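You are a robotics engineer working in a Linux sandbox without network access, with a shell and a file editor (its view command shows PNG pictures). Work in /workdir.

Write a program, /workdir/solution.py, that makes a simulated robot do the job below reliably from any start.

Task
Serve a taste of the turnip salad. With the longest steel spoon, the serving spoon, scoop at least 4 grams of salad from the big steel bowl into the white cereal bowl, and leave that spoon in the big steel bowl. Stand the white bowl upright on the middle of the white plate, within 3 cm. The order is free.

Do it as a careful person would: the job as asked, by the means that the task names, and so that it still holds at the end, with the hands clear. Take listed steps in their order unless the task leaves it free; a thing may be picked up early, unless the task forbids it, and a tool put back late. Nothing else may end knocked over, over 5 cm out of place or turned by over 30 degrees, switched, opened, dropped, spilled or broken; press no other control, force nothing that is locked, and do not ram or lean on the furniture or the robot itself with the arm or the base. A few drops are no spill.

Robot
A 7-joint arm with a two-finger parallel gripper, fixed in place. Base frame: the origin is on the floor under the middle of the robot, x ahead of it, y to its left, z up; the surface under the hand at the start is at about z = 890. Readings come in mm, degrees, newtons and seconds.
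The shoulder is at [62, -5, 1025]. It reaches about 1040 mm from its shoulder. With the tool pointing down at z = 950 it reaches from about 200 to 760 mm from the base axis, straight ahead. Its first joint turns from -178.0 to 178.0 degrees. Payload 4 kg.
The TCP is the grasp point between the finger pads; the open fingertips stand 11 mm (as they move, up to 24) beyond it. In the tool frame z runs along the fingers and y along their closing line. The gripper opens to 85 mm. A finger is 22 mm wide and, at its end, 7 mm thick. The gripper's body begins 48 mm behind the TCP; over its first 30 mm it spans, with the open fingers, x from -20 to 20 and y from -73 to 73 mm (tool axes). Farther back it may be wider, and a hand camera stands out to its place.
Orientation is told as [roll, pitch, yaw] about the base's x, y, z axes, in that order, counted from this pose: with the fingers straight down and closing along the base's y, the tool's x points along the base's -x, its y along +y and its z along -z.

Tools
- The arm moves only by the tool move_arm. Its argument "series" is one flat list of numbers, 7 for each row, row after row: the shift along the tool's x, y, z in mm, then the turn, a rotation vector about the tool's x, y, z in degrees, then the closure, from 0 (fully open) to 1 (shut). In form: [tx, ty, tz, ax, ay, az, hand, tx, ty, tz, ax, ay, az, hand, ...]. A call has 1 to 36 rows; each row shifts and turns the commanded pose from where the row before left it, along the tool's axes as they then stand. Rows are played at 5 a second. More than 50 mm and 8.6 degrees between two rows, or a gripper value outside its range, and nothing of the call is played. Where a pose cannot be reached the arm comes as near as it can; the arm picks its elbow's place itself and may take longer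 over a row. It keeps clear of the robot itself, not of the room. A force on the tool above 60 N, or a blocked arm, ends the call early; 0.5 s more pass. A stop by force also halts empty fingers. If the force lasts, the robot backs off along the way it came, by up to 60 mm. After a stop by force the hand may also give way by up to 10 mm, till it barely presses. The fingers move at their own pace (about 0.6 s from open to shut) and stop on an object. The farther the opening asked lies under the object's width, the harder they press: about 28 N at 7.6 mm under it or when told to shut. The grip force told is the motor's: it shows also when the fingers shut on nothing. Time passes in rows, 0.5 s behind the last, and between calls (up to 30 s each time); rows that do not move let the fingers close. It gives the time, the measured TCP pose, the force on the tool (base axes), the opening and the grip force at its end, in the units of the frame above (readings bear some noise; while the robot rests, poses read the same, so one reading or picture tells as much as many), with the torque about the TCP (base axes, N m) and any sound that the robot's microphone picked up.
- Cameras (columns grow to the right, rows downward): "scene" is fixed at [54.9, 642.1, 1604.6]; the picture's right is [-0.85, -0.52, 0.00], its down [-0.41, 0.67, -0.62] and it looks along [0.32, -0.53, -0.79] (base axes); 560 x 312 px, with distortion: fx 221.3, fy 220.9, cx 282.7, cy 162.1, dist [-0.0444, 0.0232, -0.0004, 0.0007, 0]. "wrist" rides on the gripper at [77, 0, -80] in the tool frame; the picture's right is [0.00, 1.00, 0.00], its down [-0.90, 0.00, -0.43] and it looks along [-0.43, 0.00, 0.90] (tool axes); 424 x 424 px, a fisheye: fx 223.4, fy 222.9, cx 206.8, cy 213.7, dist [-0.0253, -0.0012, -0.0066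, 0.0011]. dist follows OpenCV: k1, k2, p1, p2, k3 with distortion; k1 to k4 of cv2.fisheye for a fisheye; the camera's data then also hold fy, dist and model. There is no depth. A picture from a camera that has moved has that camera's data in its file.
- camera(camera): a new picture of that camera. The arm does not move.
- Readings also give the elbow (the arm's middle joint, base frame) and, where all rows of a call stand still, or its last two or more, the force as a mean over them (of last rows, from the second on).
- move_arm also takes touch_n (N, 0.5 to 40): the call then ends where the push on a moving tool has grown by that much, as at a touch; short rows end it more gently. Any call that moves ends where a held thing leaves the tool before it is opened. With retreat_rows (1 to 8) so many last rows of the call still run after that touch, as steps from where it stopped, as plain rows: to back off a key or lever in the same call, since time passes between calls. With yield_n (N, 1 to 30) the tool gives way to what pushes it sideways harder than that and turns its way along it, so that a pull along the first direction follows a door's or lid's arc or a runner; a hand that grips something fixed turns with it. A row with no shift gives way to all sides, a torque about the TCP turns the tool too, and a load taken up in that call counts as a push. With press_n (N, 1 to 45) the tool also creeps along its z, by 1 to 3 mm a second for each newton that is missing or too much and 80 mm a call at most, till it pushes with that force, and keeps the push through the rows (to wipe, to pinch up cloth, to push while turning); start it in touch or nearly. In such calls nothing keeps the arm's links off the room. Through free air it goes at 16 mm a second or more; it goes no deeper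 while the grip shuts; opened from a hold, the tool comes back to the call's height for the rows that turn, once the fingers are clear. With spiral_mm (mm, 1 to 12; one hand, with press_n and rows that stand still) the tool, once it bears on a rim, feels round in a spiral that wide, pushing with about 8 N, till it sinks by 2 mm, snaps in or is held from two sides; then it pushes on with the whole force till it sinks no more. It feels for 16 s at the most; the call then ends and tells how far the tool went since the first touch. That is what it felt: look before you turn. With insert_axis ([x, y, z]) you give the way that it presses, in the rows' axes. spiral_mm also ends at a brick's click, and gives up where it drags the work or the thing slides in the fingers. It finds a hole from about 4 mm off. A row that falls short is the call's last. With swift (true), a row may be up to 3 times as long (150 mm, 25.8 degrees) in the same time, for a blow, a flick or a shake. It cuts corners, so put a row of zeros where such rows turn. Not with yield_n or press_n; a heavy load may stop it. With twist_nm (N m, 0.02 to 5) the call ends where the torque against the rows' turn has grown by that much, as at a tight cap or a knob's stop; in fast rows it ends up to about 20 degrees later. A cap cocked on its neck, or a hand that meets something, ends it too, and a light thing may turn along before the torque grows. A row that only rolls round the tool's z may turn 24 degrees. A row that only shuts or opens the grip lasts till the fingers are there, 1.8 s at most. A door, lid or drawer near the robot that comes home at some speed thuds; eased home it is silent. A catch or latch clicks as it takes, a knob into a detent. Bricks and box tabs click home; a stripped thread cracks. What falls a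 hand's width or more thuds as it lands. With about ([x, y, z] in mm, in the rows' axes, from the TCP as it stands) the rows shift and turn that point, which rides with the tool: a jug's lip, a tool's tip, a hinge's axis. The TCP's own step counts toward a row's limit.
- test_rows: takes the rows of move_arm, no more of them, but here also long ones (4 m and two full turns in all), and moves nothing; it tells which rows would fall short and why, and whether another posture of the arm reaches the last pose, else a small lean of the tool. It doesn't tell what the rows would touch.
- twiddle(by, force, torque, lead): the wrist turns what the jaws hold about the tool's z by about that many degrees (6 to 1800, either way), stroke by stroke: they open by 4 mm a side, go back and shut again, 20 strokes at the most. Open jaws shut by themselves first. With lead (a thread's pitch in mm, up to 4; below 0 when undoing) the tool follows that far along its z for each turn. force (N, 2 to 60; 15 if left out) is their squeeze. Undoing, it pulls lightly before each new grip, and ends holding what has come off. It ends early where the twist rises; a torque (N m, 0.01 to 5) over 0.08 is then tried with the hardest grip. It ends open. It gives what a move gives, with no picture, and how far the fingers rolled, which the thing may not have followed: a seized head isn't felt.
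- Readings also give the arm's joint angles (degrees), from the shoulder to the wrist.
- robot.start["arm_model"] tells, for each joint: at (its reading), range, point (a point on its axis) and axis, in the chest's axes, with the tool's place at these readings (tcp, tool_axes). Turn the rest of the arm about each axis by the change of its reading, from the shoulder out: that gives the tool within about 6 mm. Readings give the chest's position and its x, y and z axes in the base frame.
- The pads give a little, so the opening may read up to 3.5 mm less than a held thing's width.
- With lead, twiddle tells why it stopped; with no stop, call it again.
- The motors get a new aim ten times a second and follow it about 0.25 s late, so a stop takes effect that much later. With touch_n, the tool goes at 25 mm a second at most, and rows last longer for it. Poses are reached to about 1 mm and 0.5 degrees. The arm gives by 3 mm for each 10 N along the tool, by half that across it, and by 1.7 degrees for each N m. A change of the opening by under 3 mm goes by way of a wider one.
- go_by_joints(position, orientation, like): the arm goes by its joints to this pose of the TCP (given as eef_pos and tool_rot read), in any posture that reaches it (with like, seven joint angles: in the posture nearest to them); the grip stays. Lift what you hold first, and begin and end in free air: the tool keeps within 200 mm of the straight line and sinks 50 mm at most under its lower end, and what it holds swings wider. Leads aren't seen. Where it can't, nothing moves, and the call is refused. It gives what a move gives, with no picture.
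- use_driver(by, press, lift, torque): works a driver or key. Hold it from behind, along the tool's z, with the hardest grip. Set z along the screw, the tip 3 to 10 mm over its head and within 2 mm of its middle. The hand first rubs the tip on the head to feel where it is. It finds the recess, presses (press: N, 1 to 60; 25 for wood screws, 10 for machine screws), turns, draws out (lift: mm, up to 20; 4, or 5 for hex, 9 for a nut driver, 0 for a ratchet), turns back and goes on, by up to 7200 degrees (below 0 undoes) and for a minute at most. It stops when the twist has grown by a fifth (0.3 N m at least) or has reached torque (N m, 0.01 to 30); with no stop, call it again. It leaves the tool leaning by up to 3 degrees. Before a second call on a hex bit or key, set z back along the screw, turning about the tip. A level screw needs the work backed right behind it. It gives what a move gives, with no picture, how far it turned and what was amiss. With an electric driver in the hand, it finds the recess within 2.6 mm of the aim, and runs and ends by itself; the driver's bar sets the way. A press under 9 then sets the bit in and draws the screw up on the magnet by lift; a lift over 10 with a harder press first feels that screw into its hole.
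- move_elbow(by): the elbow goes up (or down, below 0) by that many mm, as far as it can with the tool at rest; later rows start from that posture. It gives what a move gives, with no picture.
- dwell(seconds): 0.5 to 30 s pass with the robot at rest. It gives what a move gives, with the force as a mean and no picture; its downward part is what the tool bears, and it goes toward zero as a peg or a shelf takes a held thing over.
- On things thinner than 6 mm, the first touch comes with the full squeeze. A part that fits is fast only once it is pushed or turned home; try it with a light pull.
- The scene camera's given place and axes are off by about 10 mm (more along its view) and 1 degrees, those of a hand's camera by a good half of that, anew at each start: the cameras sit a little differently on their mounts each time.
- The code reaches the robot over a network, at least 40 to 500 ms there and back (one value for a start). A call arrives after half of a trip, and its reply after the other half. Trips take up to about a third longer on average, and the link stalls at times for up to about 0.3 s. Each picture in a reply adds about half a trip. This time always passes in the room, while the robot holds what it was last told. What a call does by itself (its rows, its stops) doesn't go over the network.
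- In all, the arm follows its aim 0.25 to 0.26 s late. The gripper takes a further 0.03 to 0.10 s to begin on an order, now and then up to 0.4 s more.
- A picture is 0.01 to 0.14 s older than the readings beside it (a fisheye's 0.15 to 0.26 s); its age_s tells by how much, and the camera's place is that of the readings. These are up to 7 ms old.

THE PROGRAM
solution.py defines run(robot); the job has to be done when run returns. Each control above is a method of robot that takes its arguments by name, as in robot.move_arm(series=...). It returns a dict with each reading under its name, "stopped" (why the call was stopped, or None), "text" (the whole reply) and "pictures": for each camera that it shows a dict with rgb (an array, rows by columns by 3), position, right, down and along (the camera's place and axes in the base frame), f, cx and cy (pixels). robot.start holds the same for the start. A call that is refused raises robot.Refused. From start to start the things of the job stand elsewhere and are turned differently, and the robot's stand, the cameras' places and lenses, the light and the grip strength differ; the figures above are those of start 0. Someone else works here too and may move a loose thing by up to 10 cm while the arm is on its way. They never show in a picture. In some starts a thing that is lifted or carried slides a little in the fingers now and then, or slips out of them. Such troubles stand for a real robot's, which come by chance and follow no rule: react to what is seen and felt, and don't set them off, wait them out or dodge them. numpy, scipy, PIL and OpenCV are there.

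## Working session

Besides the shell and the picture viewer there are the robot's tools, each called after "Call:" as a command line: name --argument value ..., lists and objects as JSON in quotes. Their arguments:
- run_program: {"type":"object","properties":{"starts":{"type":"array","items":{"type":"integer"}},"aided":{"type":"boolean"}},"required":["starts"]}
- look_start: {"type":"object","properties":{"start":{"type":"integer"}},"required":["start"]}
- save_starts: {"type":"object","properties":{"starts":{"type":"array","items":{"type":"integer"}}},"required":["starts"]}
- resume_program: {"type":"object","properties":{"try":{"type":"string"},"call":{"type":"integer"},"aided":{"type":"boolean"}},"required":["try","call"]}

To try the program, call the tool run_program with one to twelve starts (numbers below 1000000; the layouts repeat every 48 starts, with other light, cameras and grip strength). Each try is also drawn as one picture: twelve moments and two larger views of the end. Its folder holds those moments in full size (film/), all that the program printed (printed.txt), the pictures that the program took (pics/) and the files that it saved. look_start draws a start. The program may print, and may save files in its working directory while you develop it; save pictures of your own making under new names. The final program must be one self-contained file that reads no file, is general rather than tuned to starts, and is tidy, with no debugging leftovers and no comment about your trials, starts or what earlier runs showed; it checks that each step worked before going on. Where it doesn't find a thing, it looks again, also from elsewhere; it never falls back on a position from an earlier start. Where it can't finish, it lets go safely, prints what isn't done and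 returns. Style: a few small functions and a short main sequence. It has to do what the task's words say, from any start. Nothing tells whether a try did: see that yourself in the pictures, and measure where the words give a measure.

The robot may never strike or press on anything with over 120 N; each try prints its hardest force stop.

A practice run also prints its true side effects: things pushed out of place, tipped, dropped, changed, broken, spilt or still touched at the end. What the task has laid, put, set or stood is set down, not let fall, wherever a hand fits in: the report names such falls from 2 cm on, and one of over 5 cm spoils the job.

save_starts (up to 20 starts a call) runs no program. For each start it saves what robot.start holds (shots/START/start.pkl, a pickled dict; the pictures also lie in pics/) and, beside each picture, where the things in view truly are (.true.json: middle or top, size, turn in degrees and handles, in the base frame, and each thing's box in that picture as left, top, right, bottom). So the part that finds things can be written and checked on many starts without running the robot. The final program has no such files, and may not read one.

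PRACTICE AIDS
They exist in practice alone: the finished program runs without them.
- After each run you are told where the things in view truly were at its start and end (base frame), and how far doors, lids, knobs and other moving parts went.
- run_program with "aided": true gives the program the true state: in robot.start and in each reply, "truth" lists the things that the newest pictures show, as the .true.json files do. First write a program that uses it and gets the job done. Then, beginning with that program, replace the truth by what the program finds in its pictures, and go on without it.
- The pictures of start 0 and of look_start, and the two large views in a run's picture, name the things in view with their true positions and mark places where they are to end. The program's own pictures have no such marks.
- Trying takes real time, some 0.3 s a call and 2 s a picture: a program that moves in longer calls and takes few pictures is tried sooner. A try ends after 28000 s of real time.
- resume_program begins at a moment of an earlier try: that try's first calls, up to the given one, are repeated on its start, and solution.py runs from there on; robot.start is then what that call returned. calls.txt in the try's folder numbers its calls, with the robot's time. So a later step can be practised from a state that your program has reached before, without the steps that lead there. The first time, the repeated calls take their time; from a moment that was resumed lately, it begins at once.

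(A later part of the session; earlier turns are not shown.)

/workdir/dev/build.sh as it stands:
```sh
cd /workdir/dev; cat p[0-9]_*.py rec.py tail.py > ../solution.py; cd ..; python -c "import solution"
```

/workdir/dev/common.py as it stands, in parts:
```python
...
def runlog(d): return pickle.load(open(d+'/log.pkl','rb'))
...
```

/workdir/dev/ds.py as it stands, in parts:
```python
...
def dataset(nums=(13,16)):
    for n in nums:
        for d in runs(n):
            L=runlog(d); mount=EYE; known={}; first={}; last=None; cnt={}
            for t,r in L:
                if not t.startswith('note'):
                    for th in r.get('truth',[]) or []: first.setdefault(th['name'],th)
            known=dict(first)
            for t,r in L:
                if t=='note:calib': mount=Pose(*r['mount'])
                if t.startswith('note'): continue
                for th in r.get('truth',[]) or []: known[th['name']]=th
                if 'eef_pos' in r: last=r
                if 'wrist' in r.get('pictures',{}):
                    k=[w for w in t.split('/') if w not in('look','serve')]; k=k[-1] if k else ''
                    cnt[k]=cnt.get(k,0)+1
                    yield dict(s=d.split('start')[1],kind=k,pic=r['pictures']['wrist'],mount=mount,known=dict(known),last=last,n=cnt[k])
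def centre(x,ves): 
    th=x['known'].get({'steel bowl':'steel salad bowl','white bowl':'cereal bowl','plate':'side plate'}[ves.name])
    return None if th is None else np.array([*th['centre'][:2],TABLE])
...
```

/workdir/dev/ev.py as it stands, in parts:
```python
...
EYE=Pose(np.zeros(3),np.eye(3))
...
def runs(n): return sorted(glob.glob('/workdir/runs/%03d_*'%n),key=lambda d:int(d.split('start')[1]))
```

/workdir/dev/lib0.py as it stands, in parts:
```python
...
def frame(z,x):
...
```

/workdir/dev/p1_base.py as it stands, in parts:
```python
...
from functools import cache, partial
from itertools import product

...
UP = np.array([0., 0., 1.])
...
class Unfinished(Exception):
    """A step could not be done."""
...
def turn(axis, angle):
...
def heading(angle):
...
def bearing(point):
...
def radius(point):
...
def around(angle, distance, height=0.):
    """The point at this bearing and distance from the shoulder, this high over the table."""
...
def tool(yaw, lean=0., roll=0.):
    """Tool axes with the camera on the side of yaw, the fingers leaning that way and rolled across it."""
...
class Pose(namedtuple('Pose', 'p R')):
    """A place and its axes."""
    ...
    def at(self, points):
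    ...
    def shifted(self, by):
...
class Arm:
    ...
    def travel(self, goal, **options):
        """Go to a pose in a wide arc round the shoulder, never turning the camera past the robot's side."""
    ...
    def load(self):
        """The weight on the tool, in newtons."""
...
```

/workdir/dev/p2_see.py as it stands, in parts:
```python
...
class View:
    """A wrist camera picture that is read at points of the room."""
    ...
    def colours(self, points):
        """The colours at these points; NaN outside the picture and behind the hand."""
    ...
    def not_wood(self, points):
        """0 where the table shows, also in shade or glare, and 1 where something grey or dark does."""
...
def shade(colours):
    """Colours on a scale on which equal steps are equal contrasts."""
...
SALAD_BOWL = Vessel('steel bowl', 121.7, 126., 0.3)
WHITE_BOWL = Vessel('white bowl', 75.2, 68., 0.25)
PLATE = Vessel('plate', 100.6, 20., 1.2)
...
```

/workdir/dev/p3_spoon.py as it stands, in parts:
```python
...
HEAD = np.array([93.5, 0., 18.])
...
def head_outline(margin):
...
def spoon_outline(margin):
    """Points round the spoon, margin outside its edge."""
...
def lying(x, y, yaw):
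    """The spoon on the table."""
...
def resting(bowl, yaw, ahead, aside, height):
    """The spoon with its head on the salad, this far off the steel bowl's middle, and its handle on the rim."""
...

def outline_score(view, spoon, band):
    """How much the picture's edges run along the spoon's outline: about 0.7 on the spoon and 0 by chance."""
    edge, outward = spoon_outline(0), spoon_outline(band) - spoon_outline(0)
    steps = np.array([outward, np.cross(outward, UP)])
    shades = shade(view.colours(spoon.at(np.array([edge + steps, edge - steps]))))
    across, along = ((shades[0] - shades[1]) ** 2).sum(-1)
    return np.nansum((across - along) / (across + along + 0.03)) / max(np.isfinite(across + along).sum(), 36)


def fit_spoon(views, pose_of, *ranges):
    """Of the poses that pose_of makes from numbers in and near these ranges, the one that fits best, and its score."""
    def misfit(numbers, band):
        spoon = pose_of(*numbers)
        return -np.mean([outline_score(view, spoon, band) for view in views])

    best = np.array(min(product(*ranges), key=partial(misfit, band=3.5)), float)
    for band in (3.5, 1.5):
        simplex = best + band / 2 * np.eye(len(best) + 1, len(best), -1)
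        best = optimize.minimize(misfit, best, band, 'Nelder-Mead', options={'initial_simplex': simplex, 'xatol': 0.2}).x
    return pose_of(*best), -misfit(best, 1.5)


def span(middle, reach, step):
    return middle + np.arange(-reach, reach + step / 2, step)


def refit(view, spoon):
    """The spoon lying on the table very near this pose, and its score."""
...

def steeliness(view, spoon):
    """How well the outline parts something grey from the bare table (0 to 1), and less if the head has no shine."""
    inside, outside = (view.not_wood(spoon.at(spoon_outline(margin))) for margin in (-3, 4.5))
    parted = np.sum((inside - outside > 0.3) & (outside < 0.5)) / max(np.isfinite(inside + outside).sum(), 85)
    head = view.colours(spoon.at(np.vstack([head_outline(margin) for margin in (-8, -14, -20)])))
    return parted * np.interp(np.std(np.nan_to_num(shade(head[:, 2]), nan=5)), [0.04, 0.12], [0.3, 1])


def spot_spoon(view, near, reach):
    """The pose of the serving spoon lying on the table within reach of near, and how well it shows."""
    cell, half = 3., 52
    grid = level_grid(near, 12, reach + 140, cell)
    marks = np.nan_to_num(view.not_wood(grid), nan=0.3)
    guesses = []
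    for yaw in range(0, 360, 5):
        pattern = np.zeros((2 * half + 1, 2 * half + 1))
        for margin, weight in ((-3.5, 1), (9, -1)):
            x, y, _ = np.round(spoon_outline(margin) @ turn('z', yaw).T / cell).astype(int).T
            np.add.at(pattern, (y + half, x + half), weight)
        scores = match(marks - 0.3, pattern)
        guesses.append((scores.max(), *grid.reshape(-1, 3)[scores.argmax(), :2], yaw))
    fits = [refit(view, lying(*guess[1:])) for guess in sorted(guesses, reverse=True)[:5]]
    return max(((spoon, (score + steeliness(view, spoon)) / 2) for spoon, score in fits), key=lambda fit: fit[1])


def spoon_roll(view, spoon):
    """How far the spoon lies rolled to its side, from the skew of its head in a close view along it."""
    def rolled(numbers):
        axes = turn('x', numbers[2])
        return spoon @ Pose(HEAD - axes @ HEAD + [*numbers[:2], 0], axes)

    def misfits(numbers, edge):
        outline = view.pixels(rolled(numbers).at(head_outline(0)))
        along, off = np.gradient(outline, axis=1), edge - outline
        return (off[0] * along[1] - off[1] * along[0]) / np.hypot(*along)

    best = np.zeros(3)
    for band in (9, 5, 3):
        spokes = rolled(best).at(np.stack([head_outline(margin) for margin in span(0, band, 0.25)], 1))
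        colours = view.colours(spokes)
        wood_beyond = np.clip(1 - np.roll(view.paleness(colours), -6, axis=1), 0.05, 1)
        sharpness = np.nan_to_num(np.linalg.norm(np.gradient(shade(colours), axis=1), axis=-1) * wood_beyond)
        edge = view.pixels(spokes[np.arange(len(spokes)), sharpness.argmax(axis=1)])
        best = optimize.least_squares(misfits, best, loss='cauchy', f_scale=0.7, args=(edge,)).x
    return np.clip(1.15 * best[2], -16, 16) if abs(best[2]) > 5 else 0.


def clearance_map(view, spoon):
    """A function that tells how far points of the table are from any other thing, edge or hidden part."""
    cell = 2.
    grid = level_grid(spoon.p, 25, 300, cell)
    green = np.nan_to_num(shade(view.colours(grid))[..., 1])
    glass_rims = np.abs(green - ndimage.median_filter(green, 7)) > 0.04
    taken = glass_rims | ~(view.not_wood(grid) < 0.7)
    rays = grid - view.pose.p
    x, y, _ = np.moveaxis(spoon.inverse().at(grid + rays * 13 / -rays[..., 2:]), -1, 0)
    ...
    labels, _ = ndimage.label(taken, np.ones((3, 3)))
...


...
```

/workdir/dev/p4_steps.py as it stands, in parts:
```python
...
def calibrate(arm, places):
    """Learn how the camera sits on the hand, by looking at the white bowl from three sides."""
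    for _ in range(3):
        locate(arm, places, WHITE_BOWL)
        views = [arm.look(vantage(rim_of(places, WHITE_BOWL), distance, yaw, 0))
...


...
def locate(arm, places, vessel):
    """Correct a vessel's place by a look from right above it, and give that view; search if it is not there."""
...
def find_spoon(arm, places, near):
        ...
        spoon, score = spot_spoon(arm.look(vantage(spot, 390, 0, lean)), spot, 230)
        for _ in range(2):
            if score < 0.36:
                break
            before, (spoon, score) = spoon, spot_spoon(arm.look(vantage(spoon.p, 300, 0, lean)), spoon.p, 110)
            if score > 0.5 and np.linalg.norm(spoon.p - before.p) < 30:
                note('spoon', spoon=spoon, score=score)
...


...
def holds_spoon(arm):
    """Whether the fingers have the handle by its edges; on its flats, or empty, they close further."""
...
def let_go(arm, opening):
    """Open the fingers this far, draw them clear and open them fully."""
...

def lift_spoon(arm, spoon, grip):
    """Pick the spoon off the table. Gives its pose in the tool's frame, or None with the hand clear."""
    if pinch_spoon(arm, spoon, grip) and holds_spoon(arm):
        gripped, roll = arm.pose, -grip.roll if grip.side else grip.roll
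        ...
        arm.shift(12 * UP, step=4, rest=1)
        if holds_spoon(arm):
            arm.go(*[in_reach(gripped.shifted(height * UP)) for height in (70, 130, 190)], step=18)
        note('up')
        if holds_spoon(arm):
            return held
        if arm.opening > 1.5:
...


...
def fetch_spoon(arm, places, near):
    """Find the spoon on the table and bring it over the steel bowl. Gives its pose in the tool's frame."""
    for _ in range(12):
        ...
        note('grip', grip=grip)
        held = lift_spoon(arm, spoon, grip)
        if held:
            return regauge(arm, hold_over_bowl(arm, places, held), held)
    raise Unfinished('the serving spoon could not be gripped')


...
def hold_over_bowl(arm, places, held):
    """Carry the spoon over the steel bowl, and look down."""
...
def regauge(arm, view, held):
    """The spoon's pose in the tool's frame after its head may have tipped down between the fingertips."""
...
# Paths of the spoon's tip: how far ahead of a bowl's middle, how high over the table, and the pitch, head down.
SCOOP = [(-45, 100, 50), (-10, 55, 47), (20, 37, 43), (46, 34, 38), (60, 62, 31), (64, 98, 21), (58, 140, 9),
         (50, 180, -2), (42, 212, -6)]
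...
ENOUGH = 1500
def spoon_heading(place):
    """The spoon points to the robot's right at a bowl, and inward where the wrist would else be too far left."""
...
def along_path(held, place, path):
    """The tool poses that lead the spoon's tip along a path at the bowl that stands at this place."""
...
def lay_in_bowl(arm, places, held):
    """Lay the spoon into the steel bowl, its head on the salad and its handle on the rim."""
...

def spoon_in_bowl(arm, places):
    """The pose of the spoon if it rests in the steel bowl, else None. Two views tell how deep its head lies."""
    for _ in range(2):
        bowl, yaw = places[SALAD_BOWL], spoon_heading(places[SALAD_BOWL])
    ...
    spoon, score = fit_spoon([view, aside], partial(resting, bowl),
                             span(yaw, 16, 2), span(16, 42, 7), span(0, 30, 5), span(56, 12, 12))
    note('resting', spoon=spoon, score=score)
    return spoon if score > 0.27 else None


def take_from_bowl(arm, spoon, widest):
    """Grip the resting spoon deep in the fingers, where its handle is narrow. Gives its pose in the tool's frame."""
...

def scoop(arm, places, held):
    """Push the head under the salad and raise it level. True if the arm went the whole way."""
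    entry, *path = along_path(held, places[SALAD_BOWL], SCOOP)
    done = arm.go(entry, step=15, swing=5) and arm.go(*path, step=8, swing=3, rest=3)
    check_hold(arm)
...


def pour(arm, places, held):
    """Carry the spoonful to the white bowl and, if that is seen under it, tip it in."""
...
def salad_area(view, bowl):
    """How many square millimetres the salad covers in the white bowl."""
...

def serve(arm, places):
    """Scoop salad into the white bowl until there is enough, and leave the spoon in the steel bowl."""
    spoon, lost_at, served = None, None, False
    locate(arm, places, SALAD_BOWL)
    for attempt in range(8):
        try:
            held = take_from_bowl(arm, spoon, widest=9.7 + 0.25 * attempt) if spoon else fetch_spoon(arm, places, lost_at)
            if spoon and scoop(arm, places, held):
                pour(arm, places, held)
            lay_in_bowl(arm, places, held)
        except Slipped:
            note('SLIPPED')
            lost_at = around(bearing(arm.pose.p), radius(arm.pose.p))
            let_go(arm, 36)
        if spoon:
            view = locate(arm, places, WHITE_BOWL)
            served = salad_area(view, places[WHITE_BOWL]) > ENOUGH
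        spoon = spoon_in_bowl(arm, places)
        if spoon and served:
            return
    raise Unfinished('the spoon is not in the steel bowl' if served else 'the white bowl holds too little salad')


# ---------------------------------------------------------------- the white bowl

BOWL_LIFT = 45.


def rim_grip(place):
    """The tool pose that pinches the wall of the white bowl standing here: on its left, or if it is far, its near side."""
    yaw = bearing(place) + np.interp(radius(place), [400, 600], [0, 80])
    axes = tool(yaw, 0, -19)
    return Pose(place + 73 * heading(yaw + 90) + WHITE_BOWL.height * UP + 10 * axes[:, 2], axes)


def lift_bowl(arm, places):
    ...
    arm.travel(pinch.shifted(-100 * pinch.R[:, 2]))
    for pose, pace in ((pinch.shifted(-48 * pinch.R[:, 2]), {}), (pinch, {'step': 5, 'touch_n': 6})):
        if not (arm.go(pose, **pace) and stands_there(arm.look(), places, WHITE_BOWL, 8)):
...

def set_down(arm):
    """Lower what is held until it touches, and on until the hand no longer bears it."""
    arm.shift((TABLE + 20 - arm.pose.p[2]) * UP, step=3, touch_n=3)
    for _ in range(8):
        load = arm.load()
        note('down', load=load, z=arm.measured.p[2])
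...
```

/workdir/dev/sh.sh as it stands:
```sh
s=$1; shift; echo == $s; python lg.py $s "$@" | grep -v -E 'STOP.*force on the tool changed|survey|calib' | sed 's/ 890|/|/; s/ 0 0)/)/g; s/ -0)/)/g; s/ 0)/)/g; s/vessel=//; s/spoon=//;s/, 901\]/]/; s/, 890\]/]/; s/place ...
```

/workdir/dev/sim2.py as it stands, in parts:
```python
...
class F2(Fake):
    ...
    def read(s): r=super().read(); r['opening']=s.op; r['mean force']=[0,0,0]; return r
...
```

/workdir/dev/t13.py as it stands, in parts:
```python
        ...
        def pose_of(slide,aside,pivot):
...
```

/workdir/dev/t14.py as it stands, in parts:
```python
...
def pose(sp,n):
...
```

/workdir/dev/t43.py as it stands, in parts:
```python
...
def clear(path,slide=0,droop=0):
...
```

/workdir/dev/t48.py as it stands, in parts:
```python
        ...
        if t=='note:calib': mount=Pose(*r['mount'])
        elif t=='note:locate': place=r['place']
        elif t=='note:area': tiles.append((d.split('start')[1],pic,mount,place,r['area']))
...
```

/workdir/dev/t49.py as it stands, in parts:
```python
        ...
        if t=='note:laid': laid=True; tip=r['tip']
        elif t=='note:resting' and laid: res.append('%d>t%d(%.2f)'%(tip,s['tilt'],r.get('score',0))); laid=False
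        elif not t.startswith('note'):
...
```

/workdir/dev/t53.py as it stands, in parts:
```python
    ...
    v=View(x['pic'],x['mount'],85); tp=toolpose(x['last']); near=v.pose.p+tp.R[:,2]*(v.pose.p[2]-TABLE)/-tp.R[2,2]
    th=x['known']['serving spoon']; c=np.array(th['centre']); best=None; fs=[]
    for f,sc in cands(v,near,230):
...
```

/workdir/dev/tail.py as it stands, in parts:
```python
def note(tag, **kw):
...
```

```bash
cd /workdir/dev; cat > t55.py <<'E'
from ds import *
import pickle
D=pickle.load(open('out/finds.pkl','rb'))
def parts(view, spoon, band):
    edge, outward = spoon_outline(0), spoon_outline(band) - spoon_outline(0)
    steps = np.array([outward, np.cross(outward, UP)])
    shades = shade(view.colours(spoon.at(np.array([edge + steps, edge - steps]))))
    across, along = ((shades[0] - shades[1]) ** 2).sum(-1)
    return np.nan_to_num((across - along) / (across + along + 0.03))
def feats(v,f):
    inside, outside = (v.not_wood(f.at(spoon_outline(m))) for m in (-3, 4.5))
    p=((inside - outside > 0.3) & (outside < 0.5)); e=parts(v,f,1.5)
    head=v.colours(f.at(np.vstack([head_outline(m) for m in (-8,-14,-20)])))
    shine=np.interp(np.std(np.nan_to_num(shade(head[:, 2]), nan=5)), [0.04, 0.12], [0.3, 1])
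    a=(e[:51].mean()+p[:51].mean()*shine)/2; b=(e[51:].mean()+p[51:].mean()*shine)/2
    return [e[:51].mean(),e[51:].mean(),p[:51].mean(),p[51:].mean(),shine,min(a,b)]
T=[];F=[]
for x in D:
    v=View(x['pic'],Pose(*x['mount']),85)
    if x['true']: T.append([x['true'][0]/2,*feats(v,Pose(*x['true'][2])),int(x['s']),x['n'],x['h']])
    for r in x['false']:
        if r[0]/2>0.3: F.append([r[0]/2,*feats(v,Pose(*r[2])),int(x['s']),x['n'],x['h']])
T=np.array(T);F=np.array(F); np.set_printoptions(precision=2,suppress=True,linewidth=150)
print('old ehandle ehead phandle phead shine new')
print(len(T)); print(np.nanpercentile(T[:,:7],[0,5,10,50],axis=0)); print(T[np.argsort(T[:,6])[:12]])
print(len(F)); print(F[np.argsort(-F[:,6])[:10]])
E
python t55.py 2>/dev/null
```

```text
old ehandle ehead phandle phead shine new
171
[[0.41 0.3  0.28 0.37 0.3  1.   0.29]
 [0.66 0.53 0.48 0.85 0.64 1.   0.57]
 [0.74 0.58 0.5  0.94 0.78 1.   0.68]
 [0.82 0.71 0.63 1.   0.95 1.   0.78]]
[[  0.41   0.37   0.28   0.65   0.3    1.     0.29 184.     5.   369.87]
 [  0.55   0.3    0.71   0.37   0.72   1.     0.33 217.     5.   290.85]
 [  0.56   0.3    0.71   0.37   0.78   1.     0.34 217.     8.   290.26]
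 [  0.57   0.46   0.39   1.     0.35   1.     0.37 184.     3.   369.89]
 [  0.57   0.46   0.37   1.     0.38   1.     0.37 184.     4.   369.98]
 [  0.55   0.54   0.49   0.8    0.3    1.     0.39 138.     9.   393.02]
 [  0.59   0.62   0.5    0.86   0.3    1.     0.4  138.     6.   283.27]
 [  0.6    0.58   0.49   0.82   0.45   1.     0.47 138.     7.   392.33]
 [  0.63   0.5    0.51   0.73   0.57   1.     0.54 138.     5.   368.18]
 [  0.74   0.68   0.49   1.     0.72   1.     0.61 205.     4.   263.69]
 [  0.79   0.82   0.47   1.     0.8    1.     0.63   1.     3.   365.23]
 [  0.74   0.64   0.55   1.     0.72   1.     0.64 254.     2.   282.17]]
453
[[  0.48   0.55   0.38   0.55   0.5    0.91   0.42 217.     9.   399.3 ]
 [  0.47   0.55   0.38   0.55   0.5    0.9    0.41 217.     9.   399.3 ]
 [  0.46   0.6    0.4    0.55   0.55   0.75   0.41 245.    13.   394.95]
 [  0.46   0.6    0.4    0.55   0.55   0.74   0.41 245.    13.   394.95]
 [  0.42   0.62   0.47   0.55   0.62   0.49   0.39 265.    30.   276.04]
 [  0.43   0.65   0.42   0.51   0.6    0.56   0.38 245.     6.   288.29]
 [  0.39   0.47   0.42   0.55   0.55   0.59   0.37 184.     7.   388.73]
 [  0.44   0.35   0.24   0.63   0.5    1.     0.37 234.     7.   280.64]
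 [  0.42   0.53   0.39   0.55   0.47   0.72   0.37 217.     9.   399.3 ]
 [  0.38   0.47   0.42   0.55   0.53   0.58   0.36 184.     7.   388.73]]
```

```bash
cd /workdir/dev; cat > t56.py <<'E'
exec(open('t55.py').read().split('def feats')[0])
def feats(v,f):
    inside, outside = (v.not_wood(f.at(spoon_outline(m))) for m in (-3, 4.5))
    p=((inside - outside > 0.3) & (outside < 0.5)); e=parts(v,f,1.5)
    head=shade(v.colours(f.at(np.vstack([head_outline(m) for m in (-8,-14,-20)]))))
    inner=shade(v.colours(f.at(np.vstack([head_outline(m) for m in (-13,-17,-21)]))))
    sd=np.std(np.nan_to_num(head[:, 2], nan=5)); sd2=np.nanstd(inner[:,2])
    a=(e[:51].mean()+p[:51].mean())/2; b=(e[51:].mean()+p[51:].mean())/2
    return [min(a,b),sd,sd2,min(a,b)*np.interp(sd,[0.06,0.16],[0.3,1])]
T=[];F=[]
for x in D:
    v=View(x['pic'],Pose(*x['mount']),85)
    if x['true']: T.append([x['true'][0]/2,*feats(v,Pose(*x['true'][2])),int(x['s']),x['n'],x['h']])
    for r in x['false']:
        if r[0]/2>0.3: F.append([r[0]/2,*feats(v,Pose(*r[2])),int(x['s']),x['n'],x['h'],*r[2][0][:2]])
T=np.array(T);F=np.array(F); np.set_printoptions(precision=2,suppress=True,linewidth=150)
print('old min sd sd2 new')
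print(len(T)); print(np.nanpercentile(T[:,:5],[0,1,5,10,50],axis=0)); print(T[np.argsort(T[:,4])[:9]])
print(len(F)); print(F[np.argsort(-F[:,4])[:12]])
E
python t56.py 2>/dev/null; python mont.py 138 $(sh sh.sh 138 spoon | grep ' spoon' | sed 's/^[0-9]*s p\([0-9]*\).*/\1/' | tail -3); sh sh.sh 138 spoon up| grep -v STOP | head
```

```text
old min sd sd2 new
171
[[0.41 0.29 0.14 0.12 0.29]
 [0.55 0.33 0.15 0.14 0.33]
 [0.66 0.57 0.18 0.17 0.56]
 [0.74 0.68 0.2  0.18 0.67]
 [0.82 0.78 0.27 0.25 0.78]]
[[  0.41   0.29   0.28   0.27   0.29 184.     5.   369.87]
 [  0.55   0.33   0.26   0.23   0.33 217.     5.   290.85]
 [  0.56   0.34   0.26   0.24   0.34 217.     8.   290.26]
 [  0.57   0.37   0.25   0.23   0.37 184.     3.   369.89]
 [  0.57   0.37   0.25   0.23   0.37 184.     4.   369.98]
 [  0.55   0.39   0.25   0.27   0.39 138.     9.   393.02]
 [  0.59   0.4    0.23   0.23   0.4  138.     6.   283.27]
 [  0.6    0.47   0.23   0.21   0.47 138.     7.   392.33]
 [  0.63   0.54   0.24   0.23   0.54 138.     5.   368.18]]
453
[[   0.44    0.37    0.2     0.17    0.37  234.      7.    280.64  648.12  236.42]
 [   0.39    0.35    0.3     0.27    0.35  184.     11.    388.82   72.57 -506.26]
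 [   0.4     0.31    0.22    0.19    0.31  234.     10.    390.44  641.65  220.83]
 [   0.53    0.35    0.14    0.07    0.3   265.     16.    277.1   627.92  108.2 ]
 [   0.46    0.3     0.19    0.03    0.3   217.     18.    309.72  608.34  103.69]
 [   0.48    0.44    0.11    0.03    0.28  217.      9.    399.3   625.89  106.84]
 [   0.52    0.34    0.14    0.06    0.28  265.     36.    276.83  627.78  107.76]
 [   0.47    0.44    0.11    0.03    0.28  217.      9.    399.3   625.8   106.82]
 [   0.43    0.28    0.3     0.29    0.28  234.      7.    280.64  581.33  145.92]
 [   0.54    0.35    0.13    0.03    0.28  265.     23.    277.62  626.43  106.85]
 [   0.54    0.35    0.13    0.03    0.28  265.     23.    277.62  626.41  106.86]
 [   0.45    0.28    0.3     0.28    0.28  234.      7.    280.64  591.    154.03]]
== 138
66s p14 spoon (484 666|-84) true [485,668] y-85 t0
89s p17 up op 11.7 
201s p32 bowl up op 11.6 
```

```bash
cd /workdir/dev; cat > t57.py <<'E'
exec(open('t55.py').read().split('def feats')[0])
def feats(v,f):
    inside, outside = (v.not_wood(f.at(spoon_outline(m))) for m in (-3, 4.5))
    p=((inside - outside > 0.3) & (outside < 0.5)); e=parts(v,f,1.5)
    inner=shade(v.colours(f.at(np.vstack([head_outline(m) for m in (-13,-17,-21)]))))
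    sd2=np.std(np.nan_to_num(inner[:,2],nan=5))
    a=(e[:51].mean()+p[:51].mean())/2; b=(e[51:].mean()+p[51:].mean())/2
    return [a,b,sd2,np.sqrt(max(a,0)*max(b,0))*np.interp(sd2,[0.05,0.12],[0.3,1])]
T=[];F=[]
for x in D:
    v=View(x['pic'],Pose(*x['mount']),85)
    if x['true']: T.append([x['true'][0]/2,*feats(v,Pose(*x['true'][2])),int(x['s']),x['n'],x['h']])
    for r in x['false']:
        F.append([r[0]/2,*feats(v,Pose(*r[2])),int(x['s']),x['n'],x['h'],*r[2][0][:2]])
T=np.array(T);F=np.array(F); np.set_printoptions(precision=2,suppress=True,linewidth=150)
print('old a b sd2 new')
print(len(T)); print(T[np.argsort(T[:,4])[:10]])
print(len(F)); print(F[np.argsort(-F[:,4])[:8]])
E
python t57.py 2>/dev/null
```

```text
old a b sd2 new
171
[[  0.41   0.51   0.29   0.27   0.38 184.     5.   369.87]
 [  0.55   0.33   0.72   0.23   0.49 217.     5.   290.85]
 [  0.56   0.34   0.74   0.24   0.5  217.     8.   290.26]
 [  0.55   0.67   0.39   0.27   0.51 138.     9.   393.02]
 [  0.57   0.73   0.37   0.23   0.52 184.     3.   369.89]
 [  0.57   0.73   0.37   0.23   0.52 184.     4.   369.98]
 [  0.59   0.74   0.4    0.23   0.54 138.     6.   283.27]
 [  0.6    0.7    0.47   0.21   0.57 138.     7.   392.33]
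 [  0.63   0.61   0.54   0.23   0.58 138.     5.   368.18]
 [  0.69   0.71   0.67   0.25   0.69 217.     3.   374.63]]
733
[[   0.46    0.25    0.73    0.26    0.43  104.      2.    279.51  749.13  386.96]
 [   0.46    0.25    0.73    0.26    0.43  104.      2.    279.51  749.21  386.92]
 [   0.44    0.49    0.37    0.17    0.43  234.      7.    280.64  648.12  236.42]
 [   0.66    0.83    0.21    0.16    0.41  234.     11.    299.53  651.58  237.18]
 [   0.45    0.59    0.28    0.28    0.4   234.      7.    280.64  591.    154.03]
 [   0.45    0.21    0.74    0.22    0.4   232.      2.    291.07  370.23 -772.77]
 [   0.45    0.59    0.26    0.14    0.39  138.      6.    283.27  647.59  235.45]
 [   0.39    0.35    0.43    0.27    0.39  184.     11.    388.82   72.57 -506.26]]
```

```bash
cd /workdir/dev; cat > t58.py <<'E'
from ds import *
import pickle,time
from t43 import clear
C=[(-45,100,50),(-10,53,47),(20,32,43),(47,28,38),(60,60,30),(65,96,19),(58,138,7),(50,180,-3),(42,212,-6)]
print(clear(C))
data=[]
for d in runs(22):
    mount=EYE; pics=[]; s=None; bowl=None
    for t,r in runlog(d):
        if t=='note:calib': mount=Pose(*r['mount'])
        elif t=='note:locate' and r['vessel']=='steel bowl': bowl=r['place']
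        elif t=='note:resting': data.append((d[-3:],pics[-2:],tuple(mount),bowl,s,r['spoon'],r['score']))
        elif not t.startswith('note'):
            s=next((x for x in r.get('truth',[]) or [] if x['name']=='serving spoon'),s)
            if 'wrist' in r.get('pictures',{}): pics.append(r['pictures']['wrist'])
pickle.dump(data,open('out/rest.pkl','wb'))
def fit(views, pose_of, *ranges, k=1):
    def misfit(numbers, band):
        spoon = pose_of(*numbers)
        return -np.mean([outline_score(view, spoon, band) for view in views])
    out=[]
    for best in sorted(product(*ranges), key=partial(misfit, band=3.5))[:k]:
        best=np.array(best,float)
        for band in (3.5, 1.5):
            simplex = best + band / 2 * np.eye(len(best) + 1, len(best), -1)
            best = optimize.minimize(misfit, best, band, 'Nelder-Mead', options={'initial_simplex': simplex, 'xatol': 0.2}).x
        out.append((-misfit(best,1.5),best))
    return out
for s,pics,mount,bowl,th,sp,sc in data:
    if sc>0.47: continue
    views=[View(p,Pose(*mount),85) for p in pics]; yaw=spoon_heading(bowl); t0=time.time()
    out=fit(views,partial(resting,bowl),span(yaw,16,2),span(16,42,7),span(0,30,5),span(56,12,12),k=8)
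    b=max(out,key=lambda o:o[0]); f=resting(bowl,*b[1])
    print(s,'was %.2f'%sc,[round(float(o[0]),2) for o in out],np.round(b[1]),'err',np.round(f.at(np.array([0,0,11.]))-th['centre']),'t',th['tilt'],'%.0fs'%(time.time()-t0))
E
python t58.py
```

```text
[30, 17, 10, 10, 16, 17, 20, 33]
245 was 0.26 [0.26, 0.27, 0.29, 0.25, 0.24, 0.27, 0.29, 0.24] [-79.  44.  27.  61.] err [-6. -0. -2.] t 141 4s
260 was 0.28 [0.28, 0.43, 0.32, 0.42, 0.38, 0.39, 0.3, 0.33] [-76.  22.  -2.  46.] err [-1. -1. -3.] t 33 5s
264 was 0.14 [0.14, 0.14, 0.14, 0.14, 0.14, 0.18, 0.14, 0.14] [-111.   44.   15.   66.] err [-246. -557.   88.] t 0 4s
264 was 0.43 [0.43, 0.33, 0.43, 0.46, 0.47, 0.46, 0.37, 0.51] [-103.   36.    4.   76.] err [0. 1. 1.] t 24 4s
265 was 0.25 [0.25, 0.26, 0.24, 0.23, 0.17, 0.22, 0.24, 0.26] [-85.  37.   4.  55.] err [ 2. -9.  2.] t 97 4s
271 was 0.35 [0.35, 0.31, 0.42, 0.35, 0.31, 0.45, 0.41, 0.36] [-92.  31.  -1.  71.] err [-0. -1. -0.] t 24 4s
271 was 0.47 [0.47, 0.54, 0.36, 0.49, 0.53, 0.34, 0.42, 0.44] [-93.  18.  -1.  74.] err [-0. -0.  2.] t 26 4s
```

```bash
cd /workdir/dev; cat > t59.py <<'E'
src=open('t58.py').read(); exec(src.split("from t43")[0]); exec("def fit"+src.split("def fit")[1].split("for s,pics")[0])
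data=pickle.load(open('out/rest.pkl','rb')); T=[];F=[];E=[]
for s,pics,mount,bowl,th,sp,sc in data:
    views=[View(p,Pose(*mount),85) for p in pics]; yaw=spoon_heading(bowl)
    out=fit(views,partial(resting,bowl),span(yaw,16,2),span(16,42,7),span(0,30,5),span(60,15,10),k=8)
    b=max(out,key=lambda o:o[0]); f=resting(bowl,*b[1]); T.append(round(float(b[0]),2))
    if th['tilt']<45 and th['centre'][2]>930: E.append(np.round(f.at(np.array([0,0,11.]))-th['centre']))
    for dy in (-55,55):
        F.append(round(float(max(o[0] for o in fit(views,partial(resting,bowl),span(yaw+dy,16,2),span(16,42,7),span(0,30,5),span(60,15,10),k=8))),2))
print(sorted(T)); print(sorted(F)); print(np.abs(E).max(0),np.mean(E,0).round(1),np.std(E,0).round(1))
E
time python t59.py
```

```text
Traceback (most recent call last):
  File "/workdir/dev/t59.py", line 5, in <module>
    out=fit(views,partial(resting,bowl),span(yaw,16,2),span(16,42,7),span(0,30,5),span(60,15,10),k=8)
        ^^^
NameError: name 'fit' is not defined

real	0m0.892s
user	0m0.879s
sys	0m0.154s
```

```bash
cd /workdir/dev; sed -i '1s/.*/from ds import *\nimport pickle\nsrc=open("t58.py").read(); exec("def fit"+src.split("def fit")[1].split("for s,pics")[0])/' t59.py; head -4 t59.py | cut -c1-100; python - <<'E'
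s=open('/workdir/dev/t58.py').read()
print(repr(s.split("def fit")[1][:60]))
E
time python t59.py
```

```text
from ds import *
import pickle
src=open("t58.py").read(); exec("def fit"+src.split("def fit")[1].split("for s,pics")[0])
data=pickle.load(open('out/rest.pkl','rb')); T=[];F=[];E=[]
'(views, pose_of, *ranges, k=1):\n    def misfit(numbers, band'
[0.19, 0.25, 0.29, 0.43, 0.48, 0.48, 0.49, 0.49, 0.5, 0.51, 0.52, 0.52, 0.53, 0.54, 0.54, 0.54, 0.55, 0.55, 0.56, 0.56, 0.56, 0.57, 0.58, 0.58, 0.58, 0.59, 0.61, 0.62]
[0.12, 0.12, 0.14, 0.15, 0.15, 0.15, 0.15, 0.15, 0.15, 0.15, 0.16, 0.16, 0.16, 0.16, 0.16, 0.16, 0.16, 0.17, 0.17, 0.17, 0.17, 0.17, 0.17, 0.17, 0.17, 0.17, 0.18, 0.18, 0.18, 0.18, 0.18, 0.18, 0.18, 0.18, 0.18, 0.18, 0.19, 0.19, 0.19, 0.19, 0.19, 0.2, 0.2, 0.2, 0.21, 0.21, 0.21, 0.21, 0.21, 0.22, 0.22, 0.22, 0.23, 0.23, 0.27, 0.28]
[2. 3. 4.] [-0.2 -0.2  0.2] [0.8 1.6 1.6]
real	6m50.498s
user	6m50.334s
sys	0m0.264s
```

```bash
cd /workdir/dev; python - <<'E'
import re
def edit(f,pairs):
    s=open(f).read()
    for a,b in pairs:
        assert s.count(a)==1,(f,a[:60],s.count(a)); s=s.replace(a,b)
    open(f,'w').write(s)
s=open('p3_spoon.py').read()
def between(a,b): i=s.index(a); return s[i:s.index(b,i)]
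edit('p3_spoon.py',[
(between('def outline_score','def span'),'''def outline_edges(view, spoon, band):
    """How much the picture's edges run along the spoon's outline, point by point: about 0.7 on it, 0 by chance."""
    edge, outward = spoon_outline(0), spoon_outline(band) - spoon_outline(0)
    steps = np.array([outward, np.cross(outward, UP)])
    shades = shade(view.colours(spoon.at(np.array([edge + steps, edge - steps]))))
    across, along = ((shades[0] - shades[1]) ** 2).sum(-1)
    return (across - along) / (across + along + 0.03)


def fit_spoon(views, pose_of, *ranges, seeds=1):
    """Of the poses that pose_of makes from numbers in and near these ranges, the one that fits best, and its score."""
    def misfit(numbers, band):
        spoon = pose_of(*numbers)
        edges = [outline_edges(view, spoon, band) for view in views]
        return -np.mean([np.nansum(part) / max(np.isfinite(part).sum(), 36) for part in edges])

    def refined(numbers):
        for band in (3.5, 1.5):
            options = {'initial_simplex': numbers + band / 2 * np.eye(len(ranges) + 1, len(ranges), -1), 'xatol': 0.2}
            numbers = optimize.minimize(misfit, numbers, band, 'Nelder-Mead', options=options).x
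        return pose_of(*numbers), -misfit(numbers, 1.5)

    guesses = sorted(product(*ranges), key=partial(misfit, band=3.5))
    return max(map(refined, np.array(guesses[:seeds], float)), key=lambda fit: fit[1])


'''),
(between('def steeliness','def spot_spoon'),'''def likeness(view, spoon):
    """How well both handle and head show here (0 to 1): by their edges, as grey on wood, and by the head's shine."""
    inside, outside = (view.not_wood(spoon.at(spoon_outline(margin))) for margin in (-3, 4.5))
    marks = (np.nan_to_num(outline_edges(view, spoon, 1.5)) + ((inside - outside > 0.3) & (outside < 0.5))) / 2
    handle, head = (max(part.mean(), 0) for part in np.split(marks, [-len(head_outline(0))]))
    hollow = view.colours(spoon.at(np.vstack([head_outline(margin) for margin in (-13, -17, -21)])))
    shine = np.std(np.nan_to_num(shade(hollow[:, 2]), nan=5))
    return np.sqrt(handle * head) * np.interp(shine, [0.05, 0.12], [0.3, 1])


'''),
('''    fits = [refit(view, lying(*guess[1:])) for guess in sorted(guesses, reverse=True)[:5]]
    return max(((spoon, (score + steeliness(view, spoon)) / 2) for spoon, score in fits), key=lambda fit: fit[1])
''','''    spoons = [refit(view, lying(*guess[1:]))[0] for guess in sorted(guesses, reverse=True)[:5]]
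    return max(((spoon, likeness(view, spoon)) for spoon in spoons), key=lambda fit: fit[1])
'''),
(between('def spoon_roll','def clearance_map'),'''def spoon_roll(view, spoon):
    """Which of the rolls that the spoon's head comes to rest in fits best, in a close view along it."""
    def rolled(roll, yaw, *shift):
        axes = turn('ZX', [yaw, roll])
        return spoon @ Pose(HEAD - axes @ HEAD + shift, axes)

    ranges = span(0, 1, 1), span(0, 3, 3), span(0, 6, 2), [0]
    return max((0, -14, 16), key=lambda roll: fit_spoon([view], partial(rolled, roll), *ranges)[1])


'''),
])
s=open('p4_steps.py').read()
edit('p4_steps.py',[
("            if score < 0.36:","            if score < 0.35:"),
("if score > 0.5 and np.linalg.norm(spoon.p - before.p) < 30","if score > 0.47 and np.linalg.norm(spoon.p - before.p) < 30"),
('''def lift_spoon(arm, spoon, grip):
    """Pick the spoon off the table. Gives its pose in the tool's frame, or None with the hand clear."""
''','''def lift_spoon(arm, places, spoon, grip):
    """Bring the spoon over the steel bowl. Gives its pose in the tool's frame, or None with the hand clear."""
'''),
('''        if holds_spoon(arm):
            return held
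''','''        if holds_spoon(arm):
            view = hold_over_bowl(arm, places, held)
            if holds_spoon(arm):
                return regauge(arm, view, held)
'''),
('''        held = lift_spoon(arm, spoon, grip)
        if held:
            return regauge(arm, hold_over_bowl(arm, places, held), held)
''','''        held = lift_spoon(arm, places, spoon, grip)
        if held:
            return held
'''),
('''    """Find the spoon on the table and bring it over the steel bowl. Gives its pose in the tool's frame."""''',
 '''    """Find the spoon on the table and pick it up. Gives its pose in the tool's frame."""'''),
(between('SCOOP = [','CARRY ='),'''SCOOP = [(-45, 100, 50), (-10, 53, 47), (20, 32, 43), (47, 28, 38), (60, 60, 30), (65, 96, 19), (58, 138, 7),
         (50, 180, -3), (42, 212, -6)]
'''),
('''def spoon_in_bowl(arm, places):
    """The pose of the spoon if it rests in the steel bowl, else None. Two views tell how deep its head lies."""
''','''def spot_in_bowl(arm, places):
    """The pose of the spoon resting in the steel bowl, and its score. Two views tell how deep its head lies."""
'''),
('''span(0, 30, 5), span(56, 12, 12))
    note('resting', spoon=spoon, score=score)
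    return spoon if score > 0.27 else None
''','''span(0, 30, 5), span(60, 15, 10), seeds=8)
    note('resting', spoon=spoon, score=score)
    return spoon, score
'''),
('''def scoop(arm, places, held):
    """Push the head under the salad and raise it level. True if the arm went the whole way."""
    entry, *path = along_path(held, places[SALAD_BOWL], SCOOP)
''','''def scoop(arm, places, held, aside):
    """Push the head under the salad, this far beside its middle, and raise it level. True if nothing was in the way."""
    bowl = places[SALAD_BOWL]
    entry, *path = along_path(held, bowl + aside * heading(spoon_heading(bowl) + 90), SCOOP)
'''),
(between('def serve','# ---------------------------------------------------------------- the white bowl'),'''def serve(arm, places):
    """Scoop salad into the white bowl until there is enough, and leave the spoon in the steel bowl."""
    spoon, lost_at, served, furrows = None, None, False, cycle((0, 28, -28))
    locate(arm, places, SALAD_BOWL)
    for attempt in range(8):
        try:
            if spoon:
                held = take_from_bowl(arm, spoon, widest=9.7 + 0.25 * attempt)
                if scoop(arm, places, held, next(furrows)):
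                    pour(arm, places, held)
            else:
                held = fetch_spoon(arm, places, lost_at)
            lay_in_bowl(arm, places, held)
            lost_at = None
        except Slipped:
            note('SLIPPED')
            lost_at = around(bearing(arm.pose.p), radius(arm.pose.p))
            let_go(arm, 36)
        if spoon:
            view = locate(arm, places, WHITE_BOWL)
            served = salad_area(view, places[WHITE_BOWL]) > ENOUGH
        spoon, score = spot_in_bowl(arm, places)
        if score < (0.2 if lost_at is None else 0.3):
            spoon = None
        elif served:
            return
    raise Unfinished('the spoon is not in the steel bowl' if served else 'the white bowl holds too little salad')


'''),
("BOWL_LIFT = 45.","BOWL_LIFT = 70."),
("axes = tool(yaw, 0, -19)","axes = tool(yaw, 0, -20)"),
("WHITE_BOWL.height * UP + 10 * axes[:, 2]","WHITE_BOWL.height * UP + 15 * axes[:, 2]"),
("pinch.shifted(-48 * pinch.R[:, 2])","pinch.shifted(-53 * pinch.R[:, 2])"),
('''    for _ in range(3):
        arm.travel(rim_grip(places[PLATE])''','''    for _ in range(2):
        arm.travel(rim_grip(places[PLATE])'''),
('''            set_down(arm)
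            return True
''','''            set_down(arm)
            return True
        if arm.opening < 8:
            break
'''),
])
edit('p1_base.py',[("from itertools import product","from itertools import cycle, product")])
E
sh build.sh; grep -n -E 'spoon_in_bowl|outline_score|steeliness|lift_spoon' sim2.py p?_*.py; python sim2.py 6 13 26 40 45 20 | tail -5
cat > t60.py <<'E'
from ds import *
import pickle
data=pickle.load(open('out/rolls.pkl','rb'))
from collections import Counter
print(Counter((round(t),spoon_roll(View(p,Pose(*m),85),Pose(*sp))) for s,p,m,sp,t,e,u in data))
D=pickle.load(open('out/finds.pkl','rb')); T=[];F=[];miss=[]
for x in D:
    v=View(x['pic'],Pose(*x['mount']),85); f,sc=spot_spoon(v,x['near'],230)
    if x['true'] and np.linalg.norm(f.p-x['true'][2][0])<25: T.append(round(float(sc),2))
    else:
        F.append(round(float(sc),2))
        if x['true']: miss.append((x['s'],x['n']))
print(sorted(T)[:10],sorted(F)[-8:],miss)
E
python t60.py
```

```text
sim2.py:39:    G['fit_spoon']=lambda v,po,*r:(resting(P[SALAD_BOWL],spoon_heading(P[SALAD_BOWL]),35,0,65),.6); G['outline_score']=lambda *a:0.6
p4_steps.py:165:def lift_spoon(arm, places, spoon, grip):
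p4_steps.py:203:        held = lift_spoon(arm, places, spoon, grip)
Counter({(0, 0): 45, (17, 16): 8, (3, 0): 7, (14, -14): 6})
[0.38, 0.49, 0.5, 0.51, 0.52, 0.52, 0.54, 0.57, 0.58, 0.69] [0.35, 0.36, 0.38, 0.38, 0.38, 0.39, 0.41, 0.43] []Traceback (most recent call last):
  File "/workdir/dev/sim2.py", line 47, in <module>
    f=one(s); Q=np.array([h[0] for h in f.hist]); E=np.array([h[1] for h in f.hist])-SHOULDER
  File "/workdir/dev/sim2.py", line 42, in one
    f=F2(d['joint angles']); G['run'](f); return f
                             ~~~~~~~~^^^
  File "<string>", line 962, in run
  File "<string>", line 872, in serve
  File "<string>", line 801, in spot_in_bowl
TypeError: one.<locals>.<lambda>() got an unexpected keyword argument 'seeds'
```

```bash
cd /workdir/dev; sed -i "s/lambda v,po,\*r:/lambda v,po,*r,**k:/" sim2.py; python sim2.py 6 13 26 40 45 20 42 | tail -7; python sim2.py | tail -4
```

```text
s side back mast J4 J6 J7 rows raised
6 -140 63 96 128 111 156 1233 2 fetch_spoon/slide_spoon/let_go
13 -115 25 79 116 107 148 1150 1 and_on_plate/carry_to_plate/travel
45 -90 25 97 117 107 139 1195 2 lay_in_bowl/let_go/grip
42 86 69 38 124 111 135 1061 1 pour
max [ 140   69   97  128  111  156 1233    2] median [  86   25   80  117  107  145 1150    1] mast [38 74 79 80 81 96] J3 128
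7 -130 25 90 118 107 148 1181 3 fetch_spoon/slide_spoon/let_go
41 -124 54 90 126 109 161 1118 2 fetch_spoon/look_for_roll/travel
1 -116 54 94 125 107 158 1105 2 fetch_spoon/look_for_roll/travel
max [ 140   69  101  128  120  161 1275    4] median [  78   25   88  117  107  145 1085    2] mast [38 43 61 69 71 74] J3 128
```

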